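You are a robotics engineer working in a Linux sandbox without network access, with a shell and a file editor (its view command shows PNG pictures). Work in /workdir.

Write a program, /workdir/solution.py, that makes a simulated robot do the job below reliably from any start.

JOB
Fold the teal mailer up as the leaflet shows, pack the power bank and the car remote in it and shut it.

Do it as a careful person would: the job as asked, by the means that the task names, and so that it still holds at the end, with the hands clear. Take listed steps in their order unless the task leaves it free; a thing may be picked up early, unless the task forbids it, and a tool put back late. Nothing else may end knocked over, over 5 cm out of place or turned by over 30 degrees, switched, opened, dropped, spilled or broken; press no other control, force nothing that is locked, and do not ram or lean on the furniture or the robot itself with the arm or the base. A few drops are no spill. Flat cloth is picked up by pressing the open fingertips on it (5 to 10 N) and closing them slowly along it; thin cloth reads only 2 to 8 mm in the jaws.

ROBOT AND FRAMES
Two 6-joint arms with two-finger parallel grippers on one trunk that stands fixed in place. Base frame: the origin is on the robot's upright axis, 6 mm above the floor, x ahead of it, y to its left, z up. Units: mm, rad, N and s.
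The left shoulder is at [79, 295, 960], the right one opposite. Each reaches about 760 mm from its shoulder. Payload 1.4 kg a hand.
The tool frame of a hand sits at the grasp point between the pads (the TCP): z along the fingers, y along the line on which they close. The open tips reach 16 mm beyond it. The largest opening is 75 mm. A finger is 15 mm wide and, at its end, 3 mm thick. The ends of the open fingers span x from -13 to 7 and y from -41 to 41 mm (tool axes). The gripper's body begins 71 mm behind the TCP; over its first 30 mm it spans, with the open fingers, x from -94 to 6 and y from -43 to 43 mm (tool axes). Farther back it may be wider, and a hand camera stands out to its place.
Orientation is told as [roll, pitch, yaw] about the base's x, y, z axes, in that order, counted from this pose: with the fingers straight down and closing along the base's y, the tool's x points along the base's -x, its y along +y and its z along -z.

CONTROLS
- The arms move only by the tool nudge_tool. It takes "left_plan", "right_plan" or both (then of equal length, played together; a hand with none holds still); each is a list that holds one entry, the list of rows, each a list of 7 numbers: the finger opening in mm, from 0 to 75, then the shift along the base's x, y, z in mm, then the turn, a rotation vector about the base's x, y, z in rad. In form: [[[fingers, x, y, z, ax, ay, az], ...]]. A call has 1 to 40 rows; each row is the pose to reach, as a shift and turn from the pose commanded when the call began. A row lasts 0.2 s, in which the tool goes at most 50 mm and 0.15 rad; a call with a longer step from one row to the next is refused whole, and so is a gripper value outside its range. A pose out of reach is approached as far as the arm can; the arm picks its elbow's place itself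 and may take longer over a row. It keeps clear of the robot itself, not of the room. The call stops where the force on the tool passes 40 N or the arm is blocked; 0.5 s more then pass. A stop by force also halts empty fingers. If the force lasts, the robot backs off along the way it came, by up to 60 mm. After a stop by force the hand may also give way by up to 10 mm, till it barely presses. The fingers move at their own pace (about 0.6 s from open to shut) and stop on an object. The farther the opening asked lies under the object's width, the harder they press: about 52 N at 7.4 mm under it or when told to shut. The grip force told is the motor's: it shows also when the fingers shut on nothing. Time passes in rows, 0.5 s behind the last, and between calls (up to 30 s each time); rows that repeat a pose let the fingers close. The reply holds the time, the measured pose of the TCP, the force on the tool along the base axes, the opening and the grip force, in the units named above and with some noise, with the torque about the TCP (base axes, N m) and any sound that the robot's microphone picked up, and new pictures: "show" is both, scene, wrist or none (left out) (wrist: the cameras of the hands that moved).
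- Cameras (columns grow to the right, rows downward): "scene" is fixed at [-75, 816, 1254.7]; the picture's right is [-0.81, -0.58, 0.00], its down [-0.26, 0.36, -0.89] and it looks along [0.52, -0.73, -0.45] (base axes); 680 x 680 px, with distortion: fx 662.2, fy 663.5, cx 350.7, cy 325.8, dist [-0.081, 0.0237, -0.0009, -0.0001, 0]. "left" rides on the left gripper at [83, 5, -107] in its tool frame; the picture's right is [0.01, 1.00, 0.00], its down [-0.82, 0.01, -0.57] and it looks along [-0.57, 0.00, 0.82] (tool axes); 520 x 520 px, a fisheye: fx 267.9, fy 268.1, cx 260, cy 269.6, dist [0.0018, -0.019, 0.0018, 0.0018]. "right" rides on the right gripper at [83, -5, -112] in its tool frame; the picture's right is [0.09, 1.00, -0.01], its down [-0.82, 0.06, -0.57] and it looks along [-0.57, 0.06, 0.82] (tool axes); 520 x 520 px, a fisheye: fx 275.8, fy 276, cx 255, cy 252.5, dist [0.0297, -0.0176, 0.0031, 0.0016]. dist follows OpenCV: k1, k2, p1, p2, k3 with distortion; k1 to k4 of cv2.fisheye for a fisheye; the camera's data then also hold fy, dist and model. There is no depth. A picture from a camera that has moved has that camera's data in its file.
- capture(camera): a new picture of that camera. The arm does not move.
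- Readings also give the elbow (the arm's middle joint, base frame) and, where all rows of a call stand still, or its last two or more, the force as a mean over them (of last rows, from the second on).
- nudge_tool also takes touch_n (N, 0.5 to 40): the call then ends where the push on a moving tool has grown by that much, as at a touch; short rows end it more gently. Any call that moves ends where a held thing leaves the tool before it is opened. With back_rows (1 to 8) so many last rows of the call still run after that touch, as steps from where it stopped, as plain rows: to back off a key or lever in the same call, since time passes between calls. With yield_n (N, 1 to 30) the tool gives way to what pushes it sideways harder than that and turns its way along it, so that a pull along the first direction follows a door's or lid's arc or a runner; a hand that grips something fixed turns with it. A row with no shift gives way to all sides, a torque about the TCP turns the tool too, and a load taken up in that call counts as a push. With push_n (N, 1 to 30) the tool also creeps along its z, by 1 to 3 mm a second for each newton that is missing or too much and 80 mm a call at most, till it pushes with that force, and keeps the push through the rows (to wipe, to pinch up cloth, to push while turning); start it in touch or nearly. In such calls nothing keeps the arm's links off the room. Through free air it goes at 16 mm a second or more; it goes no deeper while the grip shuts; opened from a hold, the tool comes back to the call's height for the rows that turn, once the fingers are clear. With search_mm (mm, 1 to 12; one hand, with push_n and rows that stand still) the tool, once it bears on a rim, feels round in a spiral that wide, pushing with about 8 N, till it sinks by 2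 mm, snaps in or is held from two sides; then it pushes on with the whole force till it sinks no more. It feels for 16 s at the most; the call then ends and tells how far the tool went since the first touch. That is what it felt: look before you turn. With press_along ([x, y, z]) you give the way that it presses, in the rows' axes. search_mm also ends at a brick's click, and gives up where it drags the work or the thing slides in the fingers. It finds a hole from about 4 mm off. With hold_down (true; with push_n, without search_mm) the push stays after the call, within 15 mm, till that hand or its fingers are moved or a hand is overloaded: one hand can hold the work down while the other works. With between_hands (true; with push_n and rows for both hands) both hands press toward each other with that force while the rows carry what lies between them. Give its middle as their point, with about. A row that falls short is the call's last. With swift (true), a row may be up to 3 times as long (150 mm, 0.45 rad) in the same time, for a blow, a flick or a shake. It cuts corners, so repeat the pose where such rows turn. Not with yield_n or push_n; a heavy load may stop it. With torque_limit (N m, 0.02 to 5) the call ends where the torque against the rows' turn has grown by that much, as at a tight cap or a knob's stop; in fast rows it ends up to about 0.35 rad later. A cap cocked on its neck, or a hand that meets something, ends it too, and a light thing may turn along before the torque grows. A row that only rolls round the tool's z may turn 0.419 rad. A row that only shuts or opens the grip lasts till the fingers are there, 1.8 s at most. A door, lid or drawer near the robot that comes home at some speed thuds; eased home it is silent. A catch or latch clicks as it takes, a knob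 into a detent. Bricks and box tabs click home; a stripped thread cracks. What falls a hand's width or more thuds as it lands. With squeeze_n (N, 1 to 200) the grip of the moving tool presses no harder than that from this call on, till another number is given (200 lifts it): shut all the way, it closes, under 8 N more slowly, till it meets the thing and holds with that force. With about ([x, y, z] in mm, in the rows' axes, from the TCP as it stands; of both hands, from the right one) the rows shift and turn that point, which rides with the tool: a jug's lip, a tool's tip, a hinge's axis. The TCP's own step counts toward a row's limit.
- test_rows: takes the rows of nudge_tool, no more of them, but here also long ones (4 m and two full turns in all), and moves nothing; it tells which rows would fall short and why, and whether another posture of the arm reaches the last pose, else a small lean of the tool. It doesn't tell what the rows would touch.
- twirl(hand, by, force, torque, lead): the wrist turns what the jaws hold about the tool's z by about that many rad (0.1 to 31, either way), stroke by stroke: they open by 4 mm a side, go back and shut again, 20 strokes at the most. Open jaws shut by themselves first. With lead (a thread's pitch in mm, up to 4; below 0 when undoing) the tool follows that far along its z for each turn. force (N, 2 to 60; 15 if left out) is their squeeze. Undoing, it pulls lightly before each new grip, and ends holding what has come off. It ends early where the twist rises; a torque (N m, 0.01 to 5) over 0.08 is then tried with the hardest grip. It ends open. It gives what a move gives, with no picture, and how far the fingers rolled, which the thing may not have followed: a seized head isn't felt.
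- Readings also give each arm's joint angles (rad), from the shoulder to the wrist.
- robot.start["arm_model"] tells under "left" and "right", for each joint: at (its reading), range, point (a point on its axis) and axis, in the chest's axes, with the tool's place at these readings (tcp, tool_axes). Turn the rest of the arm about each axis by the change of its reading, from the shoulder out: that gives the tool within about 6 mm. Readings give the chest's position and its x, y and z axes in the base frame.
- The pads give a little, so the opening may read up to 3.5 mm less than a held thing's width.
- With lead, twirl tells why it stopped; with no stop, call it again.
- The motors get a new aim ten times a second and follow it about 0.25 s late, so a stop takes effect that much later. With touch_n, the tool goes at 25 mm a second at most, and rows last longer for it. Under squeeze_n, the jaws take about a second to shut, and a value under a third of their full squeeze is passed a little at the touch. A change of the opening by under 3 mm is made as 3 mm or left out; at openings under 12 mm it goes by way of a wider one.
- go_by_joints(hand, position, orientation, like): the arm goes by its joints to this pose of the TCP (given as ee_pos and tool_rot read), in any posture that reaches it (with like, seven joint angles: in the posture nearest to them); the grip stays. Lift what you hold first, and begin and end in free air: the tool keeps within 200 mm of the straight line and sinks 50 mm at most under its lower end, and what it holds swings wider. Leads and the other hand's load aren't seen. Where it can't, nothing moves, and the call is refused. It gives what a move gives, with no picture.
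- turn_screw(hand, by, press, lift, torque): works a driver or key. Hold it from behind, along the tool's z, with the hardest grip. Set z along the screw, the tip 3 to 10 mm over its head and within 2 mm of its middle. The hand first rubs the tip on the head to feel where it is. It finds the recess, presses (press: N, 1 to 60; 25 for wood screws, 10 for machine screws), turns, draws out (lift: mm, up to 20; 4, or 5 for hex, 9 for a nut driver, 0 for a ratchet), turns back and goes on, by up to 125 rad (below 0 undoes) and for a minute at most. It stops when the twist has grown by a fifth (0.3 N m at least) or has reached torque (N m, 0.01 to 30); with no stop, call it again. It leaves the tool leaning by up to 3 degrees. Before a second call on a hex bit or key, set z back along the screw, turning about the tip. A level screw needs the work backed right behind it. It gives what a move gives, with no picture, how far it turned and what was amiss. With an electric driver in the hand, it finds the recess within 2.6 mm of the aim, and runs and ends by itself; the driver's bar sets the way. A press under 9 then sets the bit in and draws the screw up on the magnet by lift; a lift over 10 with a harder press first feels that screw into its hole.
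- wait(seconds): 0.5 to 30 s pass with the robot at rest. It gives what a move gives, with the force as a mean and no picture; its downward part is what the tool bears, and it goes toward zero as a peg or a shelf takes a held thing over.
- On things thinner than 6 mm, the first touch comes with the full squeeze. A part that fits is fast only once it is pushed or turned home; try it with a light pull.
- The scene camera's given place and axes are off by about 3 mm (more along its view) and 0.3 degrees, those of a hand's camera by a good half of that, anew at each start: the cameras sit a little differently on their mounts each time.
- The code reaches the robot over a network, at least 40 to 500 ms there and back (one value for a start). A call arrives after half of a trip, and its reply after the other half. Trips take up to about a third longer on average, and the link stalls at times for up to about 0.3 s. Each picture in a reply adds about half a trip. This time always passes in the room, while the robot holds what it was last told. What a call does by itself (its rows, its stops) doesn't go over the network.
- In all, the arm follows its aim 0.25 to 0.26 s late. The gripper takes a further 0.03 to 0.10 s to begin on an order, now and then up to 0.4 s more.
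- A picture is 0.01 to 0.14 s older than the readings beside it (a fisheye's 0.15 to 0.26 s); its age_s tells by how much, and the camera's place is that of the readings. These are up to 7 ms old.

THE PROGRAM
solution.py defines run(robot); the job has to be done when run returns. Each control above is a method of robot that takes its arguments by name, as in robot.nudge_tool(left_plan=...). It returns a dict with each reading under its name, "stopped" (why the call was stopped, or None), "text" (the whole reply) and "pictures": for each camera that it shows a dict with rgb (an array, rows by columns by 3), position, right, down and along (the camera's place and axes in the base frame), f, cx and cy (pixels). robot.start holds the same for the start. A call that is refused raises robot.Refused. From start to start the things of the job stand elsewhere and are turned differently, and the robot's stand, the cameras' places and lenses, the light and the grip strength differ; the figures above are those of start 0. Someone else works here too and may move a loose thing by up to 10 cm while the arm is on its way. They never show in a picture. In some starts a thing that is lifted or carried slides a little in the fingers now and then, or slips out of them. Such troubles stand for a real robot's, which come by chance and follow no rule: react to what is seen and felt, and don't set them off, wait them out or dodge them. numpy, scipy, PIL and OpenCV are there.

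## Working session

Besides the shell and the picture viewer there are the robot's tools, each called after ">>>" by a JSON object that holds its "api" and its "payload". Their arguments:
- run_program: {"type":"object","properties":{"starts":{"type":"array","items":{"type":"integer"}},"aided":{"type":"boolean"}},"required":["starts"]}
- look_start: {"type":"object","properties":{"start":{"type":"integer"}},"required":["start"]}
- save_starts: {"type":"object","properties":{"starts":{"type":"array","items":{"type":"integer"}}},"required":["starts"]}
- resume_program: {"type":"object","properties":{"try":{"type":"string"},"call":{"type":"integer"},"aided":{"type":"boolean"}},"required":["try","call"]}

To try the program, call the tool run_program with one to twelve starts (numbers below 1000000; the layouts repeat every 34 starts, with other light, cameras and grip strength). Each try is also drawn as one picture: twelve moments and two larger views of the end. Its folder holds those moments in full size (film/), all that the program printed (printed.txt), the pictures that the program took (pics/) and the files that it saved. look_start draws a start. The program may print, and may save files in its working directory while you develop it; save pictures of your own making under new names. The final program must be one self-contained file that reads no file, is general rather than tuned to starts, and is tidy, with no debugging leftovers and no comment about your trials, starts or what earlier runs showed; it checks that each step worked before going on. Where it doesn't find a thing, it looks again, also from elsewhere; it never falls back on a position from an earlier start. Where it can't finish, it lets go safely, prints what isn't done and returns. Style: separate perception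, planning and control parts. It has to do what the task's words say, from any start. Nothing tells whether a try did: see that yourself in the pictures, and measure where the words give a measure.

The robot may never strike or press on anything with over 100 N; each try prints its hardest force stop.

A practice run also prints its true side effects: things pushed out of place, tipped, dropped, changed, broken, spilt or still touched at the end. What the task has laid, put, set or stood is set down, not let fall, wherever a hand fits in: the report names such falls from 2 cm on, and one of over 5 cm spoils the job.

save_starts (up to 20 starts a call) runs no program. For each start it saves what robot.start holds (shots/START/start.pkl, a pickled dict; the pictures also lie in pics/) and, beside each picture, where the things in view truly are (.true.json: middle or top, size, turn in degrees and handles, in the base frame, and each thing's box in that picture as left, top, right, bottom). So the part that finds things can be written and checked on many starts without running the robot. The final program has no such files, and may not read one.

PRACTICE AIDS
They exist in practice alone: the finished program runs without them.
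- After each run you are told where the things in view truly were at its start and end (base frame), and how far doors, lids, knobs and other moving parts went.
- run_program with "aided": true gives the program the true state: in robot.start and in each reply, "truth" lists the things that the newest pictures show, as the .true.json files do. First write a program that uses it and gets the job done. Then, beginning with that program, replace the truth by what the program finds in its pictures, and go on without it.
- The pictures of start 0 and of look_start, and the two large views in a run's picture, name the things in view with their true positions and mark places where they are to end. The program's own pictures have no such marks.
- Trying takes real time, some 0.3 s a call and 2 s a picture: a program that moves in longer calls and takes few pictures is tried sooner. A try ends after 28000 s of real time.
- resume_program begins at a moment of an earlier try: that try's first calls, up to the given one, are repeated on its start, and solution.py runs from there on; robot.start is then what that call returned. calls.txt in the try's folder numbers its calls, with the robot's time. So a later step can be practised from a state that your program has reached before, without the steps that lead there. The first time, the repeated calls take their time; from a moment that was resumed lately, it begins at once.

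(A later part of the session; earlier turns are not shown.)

```bash
cd /workdir && cat src/d_perception.py
```

```text
# ================================================================ perception

class View:
    """A hand camera's picture, with the state of the arm that took it."""

    def __init__(self, picture, hand, joints, read_pose):
        self.hand, self.joints = hand, joints
        self.focal = np.array([picture['f'], picture['fy']])
        self.centre = np.array([picture['cx'], picture['cy']]) + 0.7
        self.distortion = [*picture['dist'][::-1], 1]
        u, _, v = np.linalg.svd(np.array([picture['right'], picture['down'], picture['along']]).T)
        self.camera = pose(u @ v, picture['position'])
        self.mount = inverse(read_pose) @ self.camera
        self.rgb = cv2.GaussianBlur(picture['rgb'].astype(np.float32), (0, 0), 0.7)
        red, green, blue = np.moveaxis(self.rgb, 2, 0)
        self.strength = np.clip(green - red, -8, None)
        self.teal = ((green - red) / (green + red + 10) > 0.15) & (blue < 1.25 * green + 3) & (blue > 0.7 * green)
        self.clear = np.zeros(red.shape, np.uint8)
        cv2.circle(self.clear, self.centre.astype(int), int(1.03 * self.focal[0]), 1, -1)

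    def project(self, points):
        """Pixels of points given in the camera's axes."""
        radius = np.maximum(np.hypot(points[..., 0], points[..., 1]), 1e-9)
        angle = np.arctan2(radius, points[..., 2])
        scale = angle * np.polyval(self.distortion, np.minimum(angle, 1.3) ** 2) / radius
        return points[..., :2] * scale[..., None] * self.focal + self.centre

    def pixels(self, points):
        return self.project(apply(inverse(self.camera), points))

    def hide(self, parts):
        """Rule out the pixels behind convex parts, given by their corners in the base frame."""
        blend = np.linspace(0, 1, 6)[:, None, None, None]
        for part in parts:
            filled = apply(inverse(self.camera), (part[:, None] * blend + part * (1 - blend)).reshape(-1, 3))
            ahead = filled[filled[:, 2] > 0]
            if len(ahead):
                cv2.fillConvexPoly(self.clear, cv2.convexHull(self.project(ahead).astype(np.int32)), 0)
        self.clear = cv2.erode(self.clear, np.ones((13, 13), np.uint8), borderValue=0)

    @staticmethod
    def sample(image, pixels, order=0):
        return ndimage.map_coordinates(image, [pixels[..., 1], pixels[..., 0]], order=order)

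    def teal_ends(self, pixels, normals, reach):
        """How far along each normal the teal ends, and whether it ends within reach at all."""
        steps = np.arange(-reach - 2.5, reach + 2.51, 0.5)
        line = pixels[:, None] + normals[:, None] * steps[:, None]
        strength, teal, clear = (np.lib.stride_tricks.sliding_window_view(self.sample(image, line, order), 11, axis=1)
                                 for image, order in ((self.strength, 1), (self.teal, 0), (self.clear, 0)))
        ends = teal[..., 1] & ~teal[..., 6:].all(axis=2) & (clear[..., 0] & clear[..., -1] > 0)
        drop = (strength[..., 4] - strength[..., 6]) * ends
        best = np.arange(len(pixels)), (drop * np.exp(-0.5 * (steps[5:-5] / reach) ** 2)).argmax(axis=1)
        window = strength[best]
        window[:, 5:] = np.minimum.accumulate(window[:, 5:], axis=1)
        share = (window.mean(axis=1) - window[:, -1]) / np.maximum(window[:, 0] - window[:, -1], 1)
        return steps[5:-5][best[1]] + 5.5 * (np.clip(share, 0.2, 0.8) - 0.43), drop[best] > 2.5

    def match_rims(self, mailer, reach, chosen=slice(None)):
        """Pair the rim points that should show, as outline or as a brown cut edge, with where the teal ends."""
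        placed = inverse(self.camera) @ unfold(mailer)
        owners, points, along, outward, creased = (
            values[chosen] for values in (BLANK.rim_owners, BLANK.rim, BLANK.along, BLANK.outward, BLANK.creased))
        to_eye = np.linalg.inv(placed)[owners, :3, 3] - points
        distance = np.linalg.norm(to_eye, axis=1, keepdims=True)
        aside = np.cross(along, to_eye) * np.sign(to_eye[:, 2:] + 1e-9)
        aside /= np.linalg.norm(aside, axis=1, keepdims=True)
        points = points + CARD / 2 * np.where(creased[:, None], aside, np.sign(to_eye[:, 2:]) * UP)
        seen = carried(placed, owners, points)
        pixel = carried(placed, owners, points + aside * distance / self.focal[0]) - seen
        unhidden = BLANK.first_hit(placed, seen) > 1 - 2 / distance[:, 0]
        outline = np.all([np.isinf(BLANK.first_hit(placed, seen + pixel * far)) for far in (3, 7, 11)], axis=0)
        cut_shows = ~creased & (CARD * (to_eye * outward).sum(axis=1) * self.focal[0] > 1.2 * distance[:, 0] ** 2)
        pixels = self.project(seen)
        tangents = self.project(carried(placed, owners, points + along)) - pixels
        normals = tangents[:, ::-1] * [1, -1] / (np.linalg.norm(tangents, axis=1, keepdims=True) + 1e-9)
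        normals *= np.sign(((self.project(seen + pixel) - pixels) * normals).sum(axis=1, keepdims=True))
        due = unhidden & (outline | cut_shows & (reach < 10)) & (self.sample(self.clear, pixels) > 0)
        offsets, found = self.teal_ends(pixels[due], normals[due], reach)
        ends = pixels[due] + normals[due] * offsets[:, None]
        return Matches(owners[due][found], points[due][found], ends[found], normals[due][found], due.sum())

    def rim_errors(self, placed, matches):
        pixels = self.pixels(carried(placed, matches.owners, matches.points))
        return ((pixels - matches.pixels) * matches.normals).sum(axis=1)


Matches = namedtuple('Matches', 'owners points pixels normals due')


def robust_step(errors, spread, pull, scale):
    """A Gauss-Newton step under a Cauchy loss and a Gaussian prior centred on `pull`, and its covariance."""
    size = len(spread)
    base = errors(np.zeros(size))
    jacobian = np.array([(errors(change) - base) * 1e3 for change in np.diag(spread) * 1e-3]).T
    step = np.zeros(size)
    for _ in range(8):
        weighted = jacobian.T / (1 + ((base + jacobian @ step) / scale) ** 2) / (2 * scale) ** 2
        covariance = np.linalg.inv(weighted @ jacobian + np.eye(size))
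        step = covariance @ (pull / spread - weighted @ base)
    return step * spread, covariance * np.outer(spread, spread)


def fit_mailer(views, expected, spread, loose, reaches):
    """Fit the mailer's place and its `loose` creases to the pictures.

    Gives the mailer, the covariance of its place, and how many rim points were found of how many were due.
    """
    def changed(step):
        bent = {name: mailer.angles[name] + by for name, by in zip(loose, step[6:])}
        return Mailer(displaced(mailer.place, step), {**mailer.angles, **bent})

    def errors(step):
        placed = unfold(changed(step))
        return np.concatenate([view.rim_errors(placed, found) for view, found in zip(views, matches)])

    mailer, spread = expected, np.array([*spread, *loose.values()], float)
    for reach in reaches:
        matches = [view.match_rims(mailer, reach) for view in views]
        pull = [*difference(expected.place, mailer.place), *(expected.angles[name] - mailer.angles[name] for name in loose)]
        step, covariance = robust_step(errors, spread, np.array(pull), 0.2 * reach)
        mailer = changed(step)
    found = (np.abs(errors(np.zeros(len(spread)))) < 1.5).sum()
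    return mailer, covariance[:6, :6], found, sum(some.due for some in matches)


def search_crease(views, mailer, crease, low, high):
    """The mailer with one crease at the angle, within a range, at which most of the rims beyond it are found."""
    chosen = np.array([hangs_on(name, crease) for name in PANELS])[BLANK.rim_owners]
    trials = [Mailer(mailer.place, {**mailer.angles, crease: angle}) for angle in np.arange(low, high + 1, 3.0)]
    scores = [sum(len(some.owners) - 0.35 * some.due for some in (view.match_rims(trial, 3, chosen) for view in views))
              for trial in trials]
    return trials[int(np.argmax(ndimage.gaussian_filter1d(scores, 0.8)))]


def search_place(views, angles, height, yaws):
    """Rough place of a mailer of known shape: where, layer by layer, most of it falls on teal."""
    cell, half, layer = 5, 60, 30
    xs, ys = np.arange(-150, 1000, cell), np.arange(-700, 700, cell)
    points = carried(unfold(Mailer(np.eye(4), angles)), BLANK.face_owners, BLANK.face)
    levels = np.round(points[:, 2] / layer) * layer
    evidence = {}
    for level in np.unique(levels):
        grid = np.stack(np.meshgrid(xs, ys, [height + level]), -1)[:, :, 0]
        evidence[level] = sum(view.sample(view.clear * (2 * view.teal.astype(np.float32) - 1), view.pixels(grid))
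                              for view in views)
    best = -np.inf, None
    for yaw in yaws:
        cells, total = np.round((points @ rz(yaw).T)[:, :2] / cell).astype(int) + half, 0
        for level, seen in evidence.items():
            shape = np.zeros((2 * half + 1, 2 * half + 1), np.float32)
            np.add.at(shape, tuple(cells[np.abs(points[:, 2] - level) < 4].T[::-1]), 1 if level == 0 else layer / 8)
            total = total + cv2.matchTemplate(seen, shape, cv2.TM_CCORR)
        _, score, _, (column, row) = cv2.minMaxLoc(total)
        if score > best[0]:
            best = score, pose(rz(yaw), [xs[column + half], ys[row + half], height])
    return best[1]


class Calibration:
    """The arms' and cameras' errors, the table's height and the blank's places, adjusted to sightings of the blank."""

    SPREAD = np.array([0.015] * 3 + [0.05, 0.015, 0.06] + [0.015, 0.015, 0.01, 0.003, 0.005]
                      + [6, 4, 3, 0.008, 0.015, 0.01] + [2, 2, 3] + [0.005] * 3)
    SLACK = np.diag([0.4] * 3 + [0.002] * 3) ** 2

    def __init__(self, arms, height):
        self.arms, self.height = arms, height
        self.errors = {hand: np.zeros(len(self.SPREAD)) for hand in HANDS}
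        self.places, self.sightings = [], []

    def camera(self, view, change=0):
        errors = self.errors[view.hand] + change
        tool = self.arms[view.hand].true_pose(view.joints, errors)
        return tool @ view.mount @ pose(rotation(errors[20:]), errors[17:20])

    def place(self, index=-1):
        x, y, yaw = self.places[index]
        return pose(rotation(UP * yaw), [x, y, self.height])

    def add(self, view, place, covariance, moved):
        """Take in where a view shows the blank; `moved` tells that it no longer lies where it was last seen."""
        lever = np.eye(6)
        lever[:3, 3:] = np.cross(np.eye(3), place[:3, 3] - view.camera[:3, 3]).T
        weight = np.linalg.cholesky(np.linalg.inv(covariance + lever @ self.SLACK @ lever.T)).T
        if moved:
            self.places.append(np.array([*place[:2, 3], np.radians(bearing(place[:, 0]))]))
        self.sightings.append((view, inverse(view.camera) @ place, weight, len(self.places) - 1))
        for _ in range(2):
            self.adjust()

    def adjust(self):
        count = len(self.SPREAD)
        size = 2 * count + 1 + 3 * len(self.places)
        information = np.diag(np.where(np.arange(size) < 2 * count, 1, 1e-6))
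        pull = np.zeros(size)
        pull[:2 * count] = -np.concatenate([self.errors[hand] / self.SPREAD for hand in HANDS])
        for view, seen, weight, index in self.sightings:
            misfit, *varied = (difference(self.camera(view, change) @ seen, self.place(index))
                               for change in [0, *np.diag(self.SPREAD) * 1e-3])
            jacobian = np.zeros((6, size))
            jacobian[:, HANDS.index(view.hand) * count + np.arange(count)] = (varied - misfit).T * 1e3
            jacobian[[2, 0, 1, 5], 2 * count + np.array([0, 3 * index + 1, 3 * index + 2, 3 * index + 3])] = -1
            jacobian, misfit = weight @ jacobian, weight @ misfit
            weighted = jacobian.T / np.sqrt(1 + (misfit / 3) ** 2)
            information += weighted @ jacobian
            pull -= weighted @ misfit
        step = np.linalg.solve(information, pull)
        for hand, change in zip(HANDS, step[:2 * count].reshape(2, -1)):
            self.errors[hand] = self.errors[hand] + change * self.SPREAD
            self.arms[hand].errors = self.errors[hand]
        self.height += step[2 * count]
        self.places = list(self.places + step[2 * count + 1:].reshape(-1, 3))
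```

```bash
cd /workdir && cat dev/wrap.py dev/draw.py dev/mont.py; cat dev/t7.py
```

```text
"""development wrapper: logs truth against estimates, saves state at step boundaries for resume"""
import prog, pickle, glob, os, sys, time, traceback, cam
from prog import *
np.set_printoptions(suppress=True,linewidth=200,precision=1)
NAMES={'front wall':'front','back wall':'back','lid':'lid','tuck flap':'tuck'}
for s_ in HANDS: NAMES.update({s_+' '+a:s_+' '+b for a,b in (('front ear','front ear'),('back ear','back ear'),('outer wall','outer'),('wall top','top'),('inner wall','inner'),('lid wing','wing'))})
def short(k): return ''.join(w[0] for w in k.split()) if ' ' in k else k
def _get(v):
    d={k:x for k,x in v.__dict__.items() if k not in ('rgb','strength','teal','clear')}; d['clear']=cv2.imencode('.png',v.clear)[1]; return d
def _set(v,d):
    _init(v,dict(d['lens'],rgb=cv2.imdecode(d['png'],1)),d['hand'],d['joints'],np.eye(4)); v.__dict__.update(d); v.clear=cv2.imdecode(d['clear'],0)
_init=View.__init__
def _new(v,p,*a): _init(v,p,*a); v.lens={k:x for k,x in p.items() if k!='rgb'}; v.png=cv2.imencode('.png',p['rgb'])[1]
View.__init__,View.__getstate__,View.__setstate__=_new,_get,_set
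def readlog(f):
    o=[]
    with open(f,'rb') as f:
        while 1:
            try:o.append(pickle.load(f))
            except EOFError: return o
class Log: pass
D=Log(); D.n=0; D.ang={}; D.things={}; D.old={}; D.f=None
def say(*a): print(*a,file=D.f or sys.stdout,flush=True)
def keep(kind,*a):
    with open('keep.pkl','ab') as f: pickle.dump((kind,D.n,dict(D.ang),dict(D.things),*a),f)
class Spy:
    def __init__(s,robot): s.r=robot; s.start=dict(robot.start); s.Refused=robot.Refused; s.see(s.start)
    def see(s,r):
        for t in r.get('truth',[]):
            if 'now' in t: D.ang[NAMES[t['name'][12:]]]=t['now']
            else: D.things[t['name']]=t
    def __getattr__(s,k):
        def call(**a):
            r=getattr(s.r,k)(**a); D.n+=1; s.see(r)
            for l in r.get('text','').splitlines():
                if l.strip() and not re.match(r'(left|right)(_| joints allow|:| camera)|time|chest|truth|pic|taken',l): say('   >',D.n,l[:170])
            return r
        return call
def true_place():
    m=D.things['teal mailer']; return pose(rz(m['yaw']),m['centre'])
def state():
    m=D.things.get('teal mailer'); ch={k:v for k,v in D.ang.items() if abs(v-D.old.get(k,0))>1.5}; D.old.update(ch)
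    return ('|%d %d y%d%s|'%(*m['centre'][:2],m['yaw'],' t%d'%m['tilt'] if m['tilt'] else '') if m else '')+' '.join('%s=%.0f'%(short(k),v) for k,v in ch.items())
def caller():
    f=sys._getframe(2)
    while f.f_code.co_name in ('move','run','look_from','<dictcomp>','<listcomp>','<lambda>'): f=f.f_back
    return '%s+%d'%(f.f_code.co_name,f.f_lineno-f.f_code.co_firstlineno)
_run=Rig.run
def spied(s,plans,*a,**k):
    try: _run(s,plans,*a,**k)
    finally:
        m=D.job.eyes.mailer; A=np.eye(3) if m is None else m.place[:3,:3].T; r=s.reply
        say(D.n,caller(),*['%s e%s F%s o%.0f/%.0f'%(h[0],(A@(apply(s.true_pose(h),tip())-apply(w[-1].pose,tip()))).round().astype(int),(A@r[h+'_force']).round().astype(int),r[h+'_opening'],r[h+'_grip_force']) for h,w in plans.items()],state())
Rig.run=spied
def main(robot,until=None,first=None,after=None):
    D.f=open('log.txt','w'); t0=time.process_time(); spy=Spy(robot); begin=0; start=os.getcwd().split('start')[-1]
    if robot.start['time']>0:
        for f in sorted(glob.glob('/workdir/runs/*_start%s/state_*_%.1f.pkl'%(start,robot.start['time'])))[::-1]:
            job,begin,D.n,D.ang,D.things=pickle.load(open(f,'rb')); job.rig.robot=spy; break
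        else: say('NO STATE',robot.start['time']); return
    else: job=Job(spy)
    D.job=job
    try:
        for i,(name,step) in enumerate(job.steps()):
            if i<(begin if first is None else first): continue
            say('== step',i,name); step()
            job.rig.robot=None; reply=job.rig.reply; job.rig.reply={k:v for k,v in reply.items() if k!='pictures'}
            pickle.dump((job,i+1,D.n,D.ang,D.things),open('state_%d_%d_%.1f.pkl'%(i+1,D.n,reply['time']),'wb')); job.rig.robot=spy
            if i==until: break
        if after: after(job)
        say('== DONE')
    except Trouble as e: say('== FAILED',type(e).__name__,e)
    except Exception: say('== CRASH',traceback.format_exc())
    say('cpu %.0f'%(time.process_time()-t0),{short(k):round(v) for k,v in D.ang.items()})
from prog import *
def draw(v,m,reach=2,scale=1,gamma=.7):
    im=(255*(v.rgb/255.)**gamma).astype(np.uint8); im[v.clear==0]//=2
    im=cv2.resize(im,None,fx=scale,fy=scale,interpolation=cv2.INTER_CUBIC)
    if m is not None:
        P=unfold(m); mt=v.match_rims(m,reach); e=v.rim_errors(P,mt)
        c=lambda p:tuple(np.round(((p+.5)*scale-.5)*8).astype(int).tolist())
        for p in v.pixels(carried(P,BLANK.rim_owners,BLANK.rim)): cv2.circle(im,c(p),4,(255,0,255),-1,cv2.LINE_AA,3)
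        for p,n,k in zip(mt.pixels,mt.normals,e): cv2.line(im,c(p),c(p+n*k*8),(255,255,0) if k>0 else (255,0,0),2 if scale>1 else 1,cv2.LINE_AA,3)
    return im
import sys,cv2,numpy as np
def mont(ims,cols,path='/tmp/a.png',size=None):
    if size: ims=[cv2.resize(i,(size,int(size*i.shape[0]/i.shape[1])),interpolation=cv2.INTER_AREA if size<i.shape[1] else cv2.INTER_CUBIC) for i in ims]
    h=max(i.shape[0] for i in ims); w=max(i.shape[1] for i in ims); rows=-(-len(ims)//cols)
    W=np.zeros((rows*h,min(cols,len(ims))*w,3),np.uint8)
    for k,i in enumerate(ims): W[k//cols*h:k//cols*h+i.shape[0],k%cols*w:k%cols*w+i.shape[1]]=i
    cv2.imwrite(path,W[...,::-1])
if __name__=='__main__':
    ims=[]
    for f in sys.argv[3:]:
        i=cv2.imread(f)[...,::-1].copy(); cv2.putText(i,f.split('/')[-1][:-4],(4,20),0,.7,(255,255,0),2); ims.append(i)
    mont(ims,int(sys.argv[1]),size=int(sys.argv[2]))
import sys; sys.path.insert(0,'/workdir/dev')
from wrap import *
from mont import mont
ims=[]
for d in sys.argv[1:]:
    job,_,_,ang,things=pickle.load(open(glob.glob(d+'/state_1_*')[0],'rb')); C=job.eyes.calibration
    print(d,len(C.sightings),[p*[1,1,57.3] for p in C.places],'%.1f'%C.height,things['teal mailer']['centre'],things['teal mailer']['yaw'])
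    for h in HANDS:
        print(' ',h[0],C.errors[h]/C.SPREAD)
        print('   tip',np.array([np.linalg.norm(apply(inverse(C.place(i))@C.camera(v)@inverse(v.mount),tip())-apply(inverse(s)@inverse(v.mount),tip())) for v,s,w,i in C.sightings if v.hand==h]))
        print('   chi',np.array([np.linalg.norm(w@difference(C.camera(v)@s,C.place(i))) for v,s,w,i in C.sightings if v.hand==h]))
    Y,X=np.meshgrid(np.arange(750,-750,-4.),np.arange(900,50,-4.)); G=np.stack([X,Y,X*0+C.height-1.5],-1); S=[];Gr=[]
    for v in job.views:
        p=v.pixels(G).astype(np.float32); im=cv2.remap(v.rgb,p[...,0],p[...,1],cv2.INTER_LINEAR)
        ray=v.camera[:3,3]-G; ok=(v.sample(v.clear,p)>0)&(ray[...,2]>.4*np.linalg.norm(ray,axis=-1))
        im[~ok]=np.nan; S.append(im); L=np.log(im+8); Gr.append(np.sqrt(sum((g**2).sum(-1) for g in np.gradient(L,axis=(0,1)))))
    import warnings; warnings.simplefilter('ignore')
    ims+=[np.nan_to_num(np.nanmedian(S,0)).astype(np.uint8),cv2.cvtColor(np.clip(np.nan_to_num(np.nanmedian(Gr,0),nan=.1)*2000,0,255).astype(np.uint8),8)]
mont(ims,4 if len(ims)>2 else 2,size=None if len(ims)>2 else 750)
```

```bash
cd /workdir && cat dev/steps.py
```

```text
from ctl import *
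DOWN=np.array([0,0,-1.]); UP=-DOWN
def home(g,h):
    s=1 if h==LEFT else -1
    return Way(pose(leaning(180),[330,s*340,g.z+190]))
def drag(g,goal,yaw):
    hub=np.array([0,15,0.]); B=Frame(pose(place=[0,0,g.z]))
    for k in range(8):
        M=g.place(); now=np.degrees(np.arctan2(M[1,0],M[0,0]))
        a=apply(M,hub)*[1,1,0]; d=(np.r_[goal,0]+rz(yaw)@hub)-a; t=wrap(yaw-now)
        if abs(t)<5 and np.linalg.norm(d)<15: return
        t=np.clip(t/.8,-60,60); d=d/.8; d*=min(1,80/np.linalg.norm(d))
        P={}
        for h,s in zip(HANDS,(1,-1)):
            R=leaning(s*135,25); on=tip(0,7)
            ps=[a+d*u+rz(t*(u-.5))@[0,s*88,0] for u in np.linspace(0,1,7)]
            vs=np.gradient(ps,axis=0); vs/=np.linalg.norm(vs,axis=1,keepdims=True)+1
            P[h]=[B.way(ps[0]+UP*40,R,on,0),B.way(ps[0]+UP*8,R,on)],[B.way(ps[0],R,on,force=DOWN*11)]+[B.way(p,R,on,force=DOWN*11+v*7) for p,v in zip(ps,vs)],[B.way(ps[-1],R,on,force=DOWN*5),B.way(ps[-1]+UP*10,R,on),B.way(ps[-1]+UP*40,R,on)]
        for i,v in enumerate((30,8)): g.run({h:P[h][i] for h in HANDS},speed=v,tag='drag' if i==1 else None)
        up={}
        for h in HANDS:
            T=g.true_pose(h); up[h]=[Way(displaced(T,np.r_[UP*z,0,0,0])) for z in (1,12,45)]
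        g.run(up,speed=15,tag=' up')
def scoop(g,h,edge,out,side,width=58,roll=35,lean=8,press=25,sq=10,r0=-2.8,turn=.13,gap=4,behind=13,angles={}):
    """edge: point on the free edge; out: azimuth away from the blank; side: azimuth of the camera"""
    o=rz(out)@[1,0,0]; ax=np.cross(o,UP); V=lambda a:rotation(ax*np.radians(a))@leaning(side,lean)
    sa=-np.sign(V(0)[:,1]@o); op=width+behind+gap; p=np.array(edge,float)-o*(width+behind+1.5)+UP*1.5
    A=lambda op:tip(sa*(op/2+1.5),7); F=Frame(g.place()); f=DOWN*press-o*3
    g.move(h,F.way(p+UP*60,V(r0),A(op),op),F.way(p+UP*25,V(r0),A(op)),dwell=1,squeeze_n=200); F=g.sight(h,angles)
    g.move(h,F.way(p+UP*4,V(r0),A(op)),F.way(p,V(r0),A(op)),F.way(p,V(r0),A(op),force=f),speed=5,tag='press')
    g.move(h,F.way(p,V(r0),A(op-gap-2),op-9,force=f),dwell=3,tag='close')
    p=p+o*3
    g.move(h,F.way(p,V(r0),A(op-11),40,force=f),squeeze_n=sq,dwell=2,tag='squeeze')
    op=g.opening(h)
    g.move(h,*[F.way(p,V(a),A(op),force=f) for a in np.linspace(r0,roll,6)[1:]],turn=turn,tag='  roll')
    T=g.true_pose(h); g.move(h,Way(displaced(T,np.r_[UP*5,0,0,0]),75),squeeze_n=200,dwell=2)
    g.move(h,F.way(p+UP*50,V(roll),A(op)),F.way(p+UP*60,V(0),A(op)),tag='  up')
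    return F
def flatten(g,F,h,p):
    R=leaning(180,5); p=np.array(p,float)
    g.move(h,F.way(p+UP*60,R,opening=0),F.way(p+UP*30,R),F.way(p,R),F.way(p,R),F.way(p,R),F.way(p+UP*40,R),speed=15)
def rise(g,h,z=45,opening=None,**k):
    T=g.true_pose(h); g.move(h,*[Way(displaced(T,np.r_[UP*q,0,0,0]),opening) for q in (1,12,z)],speed=20,**k)
def hold_way(F,lean=45,out=0,op=None,force=None,wall=84,x=-40,z=32):
    R=rx(90-wall)@leaning(180,lean)
    return F.way(np.array([x,-52.5-z*cos(wall),z])+rx(90-wall)@[-.3*out,0,out],R,opening=op,force=force)
def grip_front(g,F,lean=45,wall=84):
    h=F.left
    g.move(h,hold_way(F,lean,100,40,wall=wall),hold_way(F,lean,45,wall=wall),squeeze_n=200)
    g.move(h,hold_way(F,lean,0,wall=wall),speed=15,dwell=1)
    g.move(h,hold_way(F,lean,0,0,wall=wall),dwell=2,tag='grip')
def ear_way(F,s,a,psi,r=38,z=16,n=0,y0=54):
    """s=+1 back ear, -1 front ear"""
    e=np.array([cos(a),-s*sin(a),0]); t=np.array([-sin(a),-s*cos(a),0])
    return F.way(np.array([85,s*y0,z])+e*r-t*5,leaning(psi,50,-90),opening=0,force=t*n)
def back_ear(g,F):
    h=F.right; W=lambda x,y,psi,z:F.way([x,y,z],leaning(psi,50,-90),opening=0)
    g.move(h,W(200,100,-10,110),W(165,100,-10,55),ear_way(F,1,-60,-8,46))
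    g.move(h,*[ear_way(F,1,a,p,r,n=n) for a,p,r,n in ((-30,-5,38,0),(0,-10,38,0),(20,-15,38,1),(45,-25,38,2),(70,-35,38,2),(90,-40,38,2),(115,-45,36,2),(140,-45,34,2),(160,-45,34,2))],speed=12,tag='b160')
    g.move(h,*[ear_way(F,1,a,-45,34) for a in (130,95,60)],W(150,10,-35,50))
def front_ear(g,F):
    h=F.right; W=lambda x,y,psi,z:F.way([x,y,z],leaning(psi,50,-90),opening=0)
    g.move(h,W(165,-40,-20,40),W(160,-105,-20,30),ear_way(F,-1,-60,-20,48),tag='before')
    g.move(h,*[ear_way(F,-1,a,p,r,n=n) for a,p,r,n in ((-30,-20,40,0),(0,-20,38,1),(20,-20,38,1),(45,-20,38,2),(70,-20,38,2),(90,-15,38,2),(115,-10,36,2),(140,-5,34,2),(155,0,34,2))],speed=12,tag='f160')
    g.move(h,*[ear_way(F,-1,a,0,34) for a in (130,95,60)],W(170,-20,0,50),tag='out')
def right_back(g,F):
    h=F.right; W=lambda x,y,psi,z:F.way([x,y,z],leaning(psi,50,-90),opening=0)
    g.move(h,W(170,122,-14,75),W(92,122,-14,80),tag='behind')
    g.move(h,W(92,54,-8,80),speed=12,tag='upright')
    g.move(h,W(92,85,-8,80),W(170,85,-8,75),tag='off')
def tilted(F,a,up):
    s=F.side; return Frame(F.place@pose(place=[-88*s,0,up])@pose(ry(-a*s))@pose(place=[88*s,0,0]),s)
def side_way(F,x,z,roll,op,force=None,y=-5,lean=35,jaws=None):
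    return F.way([x,y,z],ry(roll)@leaning(270,lean),tip(op/2+1.5,4),op if jaws is None else jaws,force)
def side_hold(F,force=None,x=80,z=24,jaws=0):
    return side_way(Frame(F.place,-F.side),x,z,0,9,force,jaws=jaws)
def side_up(g,F,hold):
    h=F.right; arc=lambda a,r,roll,lean,op=0,n=0:side_way(F,88+r*cos(a)+3*sin(a),r*sin(a)-3*cos(a),roll,op,n*np.array([-sin(a),0,cos(a)]),lean=lean)
    g.run({F.left:[hold(tilted(F,6,4),None)],h:[side_way(F,235,50,48,0,lean=10),side_way(F,230,8,48,0,lean=10)]},tag='tilt')
    g.move(h,side_way(F,192,8,48,0,lean=10),speed=15)
    g.run({F.left:[hold(F,DOWN*6)],h:[arc(15,100,48,10)]},tag='down')
    g.move(h,arc(35,95,48,15,0,1),arc(55,92,45,25,0,1.5),arc(75,90,40,35,0,2),arc(90,90,35,35,0,2),speed=15,tag='up')
def side_roll(g,F):
    S=lambda *a,**k:side_way(F,*a,**k); h=F.right
    g.move(h,*[S(*w) for w in ((86,76,35,10,[-5,0,-1]),(78,70,35,20,[-6,0,-4]),(73,64,35,28,[-4,0,-8]),(72,59,35,28,[-2,0,-10]))],speed=6,tag='top',dwell=1)
    g.move(h,*[S(*w) for w in ((60,50,28,38,[1,0,-6]),(58,38,15,36,[1,0,-4]),(64,26,3,28,[0,0,-2]),(70,20,-3,22,None))],speed=8,tag='deep')
    g.move(h,S(78,18,-2,10,[0,0,-3],jaws=0),speed=8,tag='pinch',dwell=4)
def lid_way(F,out=0,op=None,x=-67,z=115,force=None):
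    R=leaning(180,70); return F.way(np.array([x,52.5,z])-R[:,2]*out,R,opening=op,force=force)
def wing_way(F,a,psi,r=38,n=0):
    e=np.array([cos(a),-sin(a),0]); t=np.array([-sin(a),-cos(a),0])
    return F.way(np.array([77.5,52.5,112])+e*r-t*5,leaning(psi,65,-90),opening=0,force=t*n)
def wing(g,F):
    h=F.right; W=lambda x,y,psi,z=112:F.way([x,y,z],leaning(psi,65,-90),opening=0)
    g.move(h,W(170,82,-10),wing_way(F,-30,-8))
    g.move(h,*[wing_way(F,*a) for a in ((0,-10,38,1),(20,-15,38,3),(45,-25,38,3),(70,-35,38,3),(90,-40,38,3),(115,-45,36,3),(140,-50,35,3),(160,-55,35,3),(180,-55,35,4))],speed=12,tag='w180',dwell=2)
    g.move(h,*[wing_way(F,a,-45,34) for a in (130,95,60)],W(150,10,-35),tag='wout')
def tuck_way(F,a,roll,r=42,n=0,x=45):
    e=np.array([0,-sin(a),cos(a)]); t=np.array([0,-cos(a),-sin(a)])
    return F.way(np.array([x,52.5,160])+e*r-t*4,rx(roll)@leaning(0,55),opening=0,force=t*n)
def top_press(g,F):
    h=F.right; T=lambda z,f=0,y=-5:F.way([83,y,z],leaning(270,35),tip(0,7),6,DOWN*f)
    g.move(h,side_way(F,70,70,0,30,y=-30),T(72,y=-15),dwell=2)
    g.move(h,T(61),T(60,10),speed=6,tag='top10'); g.move(h,T(60,18),speed=6,tag='top18'); g.move(h,T(60,25),speed=6,tag='top25')
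    g.move(h,T(62),T(80),side_way(F,150,110,30,30,y=-30),tag='out')
def tuck(g,G):
    R=G.right
    g.move(R,G.way([170,0,220],leaning(-10,55),opening=0),tuck_way(G,-15,0,x=130),tuck_way(G,-15,0),tag='tuck0')
    g.move(R,*[tuck_way(G,a,b,n=n) for a,b,n in ((15,0,2),(40,5,4),(65,10,4),(90,20,4),(115,35,4),(140,50,4))],speed=12,tag='tuck140',dwell=1)
    g.move(R,*[tuck_way(G,a,b) for a,b in ((110,35),(80,20),(50,10))],tuck_way(G,50,10,x=170),tag='tout')
def flaps(g):
    L,R=HANDS; G=Frame(g.place())
    g.move(L,lid_way(G,110,50),lid_way(G,70),squeeze_n=200); g.move(L,lid_way(G),speed=15); g.move(L,lid_way(G,op=0,force=DOWN*3),dwell=3,tag='lid')
    T=lambda a,r=42,n=0,x=50:G.way(np.array([x,52.5,160])+np.array([0,-sin(a),cos(a)])*r-np.array([0,-cos(a),-sin(a)])*5,leaning(np.interp(a,[0,60,140],[0,-10,-55]),45,np.interp(a,[60,140],[-90,-45])),opening=0,force=np.array([0,-cos(a),-sin(a)])*n)
    g.move(R,G.way([170,0,220],leaning(-10,45,-90),opening=0),T(-10,x=130),T(-10),tag='tuck0',squeeze_n=200)
    g.move(R,*[T(a,n=n) for a,n in ((15,2),(40,4),(65,4),(90,4),(115,4),(140,4))],speed=12,tag='tuck140',dwell=1)
    g.move(R,*[T(a) for a in (110,80,50)],T(50,x=170),tag='tout')
    wing(g,G)
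    F=Frame(g.place(),-1); G=Frame(g.place())
    K=lambda x,op,jaws=None:F.way([x,56+op/8,106+(-45-x)*.2],leaning(180,75),tip(op/2+1.5),op if jaws is None else jaws)
    g.move(R,K(-120,35),K(-90,35)); g.move(R,K(-45,35),K(-45,20),speed=12,tag='fork'); g.move(R,K(-45,8,0),dwell=5,squeeze_n=25,tag='pinch')
    g.move(L,lid_way(G,op=30),dwell=2); g.move(L,lid_way(G,90),tag='loff'); F=Frame(g.place(),-1)
    wing(g,F)
    g.move(R,K(-45,35),dwell=2,squeeze_n=200); g.move(R,K(-90,35),K(-150,35),tag='roff')
def shut_way(F,phi,beta,op,n=0,d=70,x=-10,lean=20,off=0):
    u=np.array([0,-sin(phi),cos(phi)]); nn=np.array([0,cos(phi),sin(phi)])
    return F.way(np.array([x,52.5,58])+u*d+nn*(1.5+off),rx(beta)@leaning(180,lean),tip(op/2,7),op,-nn*n)
def corner_way(F,phi,t,n=3,**k):
    half=(180-t)/2; return shut_way(F,phi,phi-half,64*sin(half)+3*cos(half),n,**k)
def corner(phi,d=101.8): return np.array([0,52.5-d*sin(phi),58+d*cos(phi)])
def press_way(F,phi,f=None,lift=0,x=-15):
    lean=np.interp(phi,[0,45,70],[68,68,55]); R=leaning(230,lean); up=-R[:,2]
    slope=np.degrees(np.arctan2(up[2],-up[1])); past=22*np.hypot(*up[1:])
    gap=max(0,past*sin(phi+slope-90))/max(sin(phi),.1)
    a=np.interp(phi,[0,20,60],[12,6,3]); n=2.6/sin(phi+a) if f is None else f
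    return F.way(corner(phi)+[x,0,1.5+gap+lift],R,np.array([7,0,-6.]),0,n*np.array([0,-sin(a),-cos(a)]))
def guide_way(F,phi,t,n=0,s=32,off=0):
    a=phi+t; e=np.array([0,-sin(a),cos(a)]); nn=np.array([0,cos(a),sin(a)])
    return F.way(corner(phi)+[40,0,0]+e*s+nn*(5+off),leaning(-45,50),opening=0,force=-nn*n)
def pack(g,name,extent):
    import cam
    t=cam.load(g.start)[1][name]; c=np.array(t['centre']); Ln,W,H=t['size']; side=1 if c[1]<0 else -1
    F=Frame(g.place(),side); h=F.right; B=Frame(pose(place=[0,0,g.z-1.5])); bank=name=='power bank'
    lean=8 if bank else 35
    to=np.degrees(np.arctan2(-300*side-c[1],60-c[0])); az=to+wrap(t['yaw']-to,180)
    R=leaning(az,lean); on=tip(0,7)+R.T@(rz(az)@[-8 if bank else -1,0,-5])
    P=lambda z,op=None:B.way([*c[:2],z],R,on,op)
    g.move(h,P(130,min(75,W+25)),P(30),squeeze_n=200); g.move(h,P(0),speed=10,dwell=1); g.move(h,P(0,0),dwell=3,tag='grip')
    g.move(h,P(110),tag='lift',carrying=True)
    if bank:
        Q=lambda dx,z,b=0,y=0,op=None:F.way([extent-Ln/2+dx,y,1.5+z],rx(b)@leaning(0,lean),on,op)
        g.move(h,Q(170,110,15,-20),Q(4,85,15,-10),carrying=True); g.move(h,Q(4,60,8,-3),Q(4,25,2),Q(4,3),Q(0,1),Q(0,0),speed=10,tag='down',dwell=2,carrying=True)
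        g.move(h,Q(0,0,op=W+5),dwell=3,tag='open'); g.move(h,Q(0,25,2),Q(0,60,8,-3),Q(0,85,15,-15),speed=15); g.move(h,Q(170,110,15,-40),tag='out')
    else:
        Q=lambda dx,z,b=12,y=2,op=None:F.way([extent-W/2+dx,y,1.5+z+W/2*sin(b)],ry(-b)@leaning(270,lean),on,op)
        g.move(h,Q(130,110,0,-20),Q(-8,80,8,-3),carrying=True); g.move(h,Q(-8,25),Q(0,3),Q(0,0),speed=10,tag='down',dwell=2,carrying=True)
        g.move(h,Q(0,0,op=W+6),dwell=3,tag='open'); g.move(h,Q(-4,20),Q(-8,80,8,-10),speed=15); g.move(h,Q(200,110,0,-30),tag='out')
    for t in g.reply.get('truth',[]):
        if t['name']==name: g.say(name,apply(inverse(g.place()),t['centre']).round(),t['yaw']-g.m['yaw'],t['tilt'])
def fold_way(G,t,op=45,n=0,s=36,x=15,lean=50,off=0,jaws=None):
    e=np.array([0,-sin(t),cos(t)]); nn=np.array([0,cos(t),sin(t)]); F=Frame(G.place,-G.side)
    return F.way(np.array([-x,52.5,160])+e*s+nn*(3+off),leaning(180,lean),tip(-op/2-1.5,7),op if jaws is None else jaws,-nn*n)

def wing_way(F,a,psi,r=38,n=0,off=5):
    e=np.array([cos(a),-sin(a),0]); t=np.array([-sin(a),-cos(a),0])
    return F.way(np.array([77.5,52.5,104])+e*r-t*off,leaning(psi,72,-90),opening=0,force=t*n)
def wing(g,F,end=165,dwell=2):
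    h=F.right; W=lambda x,y,psi,z=104:F.way([x,y,z],leaning(psi,72,-90),opening=0)
    g.move(h,W(170,82,-10),wing_way(F,-30,-8))
    g.move(h,*[wing_way(F,*a) for a in ((0,-10,38,1),(20,-15,38,3),(45,-25,38,3),(70,-35,38,3),(90,-40,38,3),(115,-45,36,3),(140,-50,35,3),(end,-55,35,3))],speed=12,tag='wend',dwell=dwell)
    g.move(h,*[wing_way(F,a,-45,34) for a in (130,95,60)],W(150,10,-35),tag='wout')
def fork_way(F,x,op,jaws=None): return F.way([x,56+op/8,102+(-45-x)*.2],leaning(180,78),tip(op/2+1.5),op if jaws is None else jaws)
def set_wing(g,F):
    h=F.right; W=lambda x,y:F.way([x,y,112],leaning(-75,65),opening=0)
    g.move(h,W(140,-30),W(48,-20),W(48,10)); g.move(h,W(70,10),speed=6,tag='set',dwell=1); g.move(h,W(55,10),W(55,-20),W(140,-40),tag='setout')
def press_way(F,phi,f=None,lift=0,x=-5,back=0):
    lean=np.interp(phi,[0,45,70],[70,70,57]); R=leaning(222,lean); up=-R[:,2]
    slope=np.degrees(np.arctan2(up[2],-up[1])); past=22*np.hypot(*up[1:])
    gap=max(0,past*sin(phi+slope-90))/max(sin(phi),.1)
    a=np.interp(phi,[0,20,60],[12,6,3]); n=2.8/sin(phi+a) if f is None else f
    return F.way(corner(phi)+[x,0,1.5+gap+lift],R,np.array([7,0,-6.]),0,n*np.array([0,-sin(a),-cos(a)])+[0,-back,0])
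def guide_way(F,phi,t,n=0,s=34,off=0):
    a=phi+t; e=np.array([0,-sin(a),cos(a)]); nn=np.array([0,cos(a),sin(a)])
    return F.way(corner(phi)+[22,0,0]+e*s+nn*(5+off),leaning(-42,60),opening=0,force=-nn*n)
def pin_way(F,phi,n=7,off=0,x=-10,d=40):
    nn=np.array([0,cos(phi),sin(phi)])
    return F.way(corner(phi,d)+[x,0,0]+nn*(1.5+off),leaning(215,22,55),tip(0,7),0,-nn*n)
def pin_way(F,phi,n=7,off=0,x=-10,d=40,a=None):
    nn=np.array([0,cos(phi),sin(phi)]); a=(90-phi)/2 if a is None else a
    return F.way(corner(phi,d)+[x,0,0]+nn*(1.5+off),leaning(215,22,55),tip(0,7),0,n*np.array([0,-sin(a),-cos(a)]))
def wedge_way(F,phi,t,n=None,a=None,op=None,s=35,x=0,off=0,rel=-10):
    """front fingertip on the tuck, rear one on the lid"""
    b=phi+t; e=np.array([0,-sin(b),cos(b)]); nn=np.array([0,cos(b),sin(b)])
    if op is None: op=(s*sin(t)-1.5*cos(t)+1.5)/cos(rel)
    if a is None: a=np.interp(phi,[0,20,60],[12,8,3])
    if n is None: n=330/(82*sin(phi+a)+20*cos(phi+a))
    return F.way(corner(phi)+[x,0,0]+e*s+nn*(1.5+off),rx(phi+rel)@leaning(180,np.interp(phi,[0,50],[50,25])),tip(-op/2,7),op,n*np.array([0,-sin(a),-cos(a)]))
```

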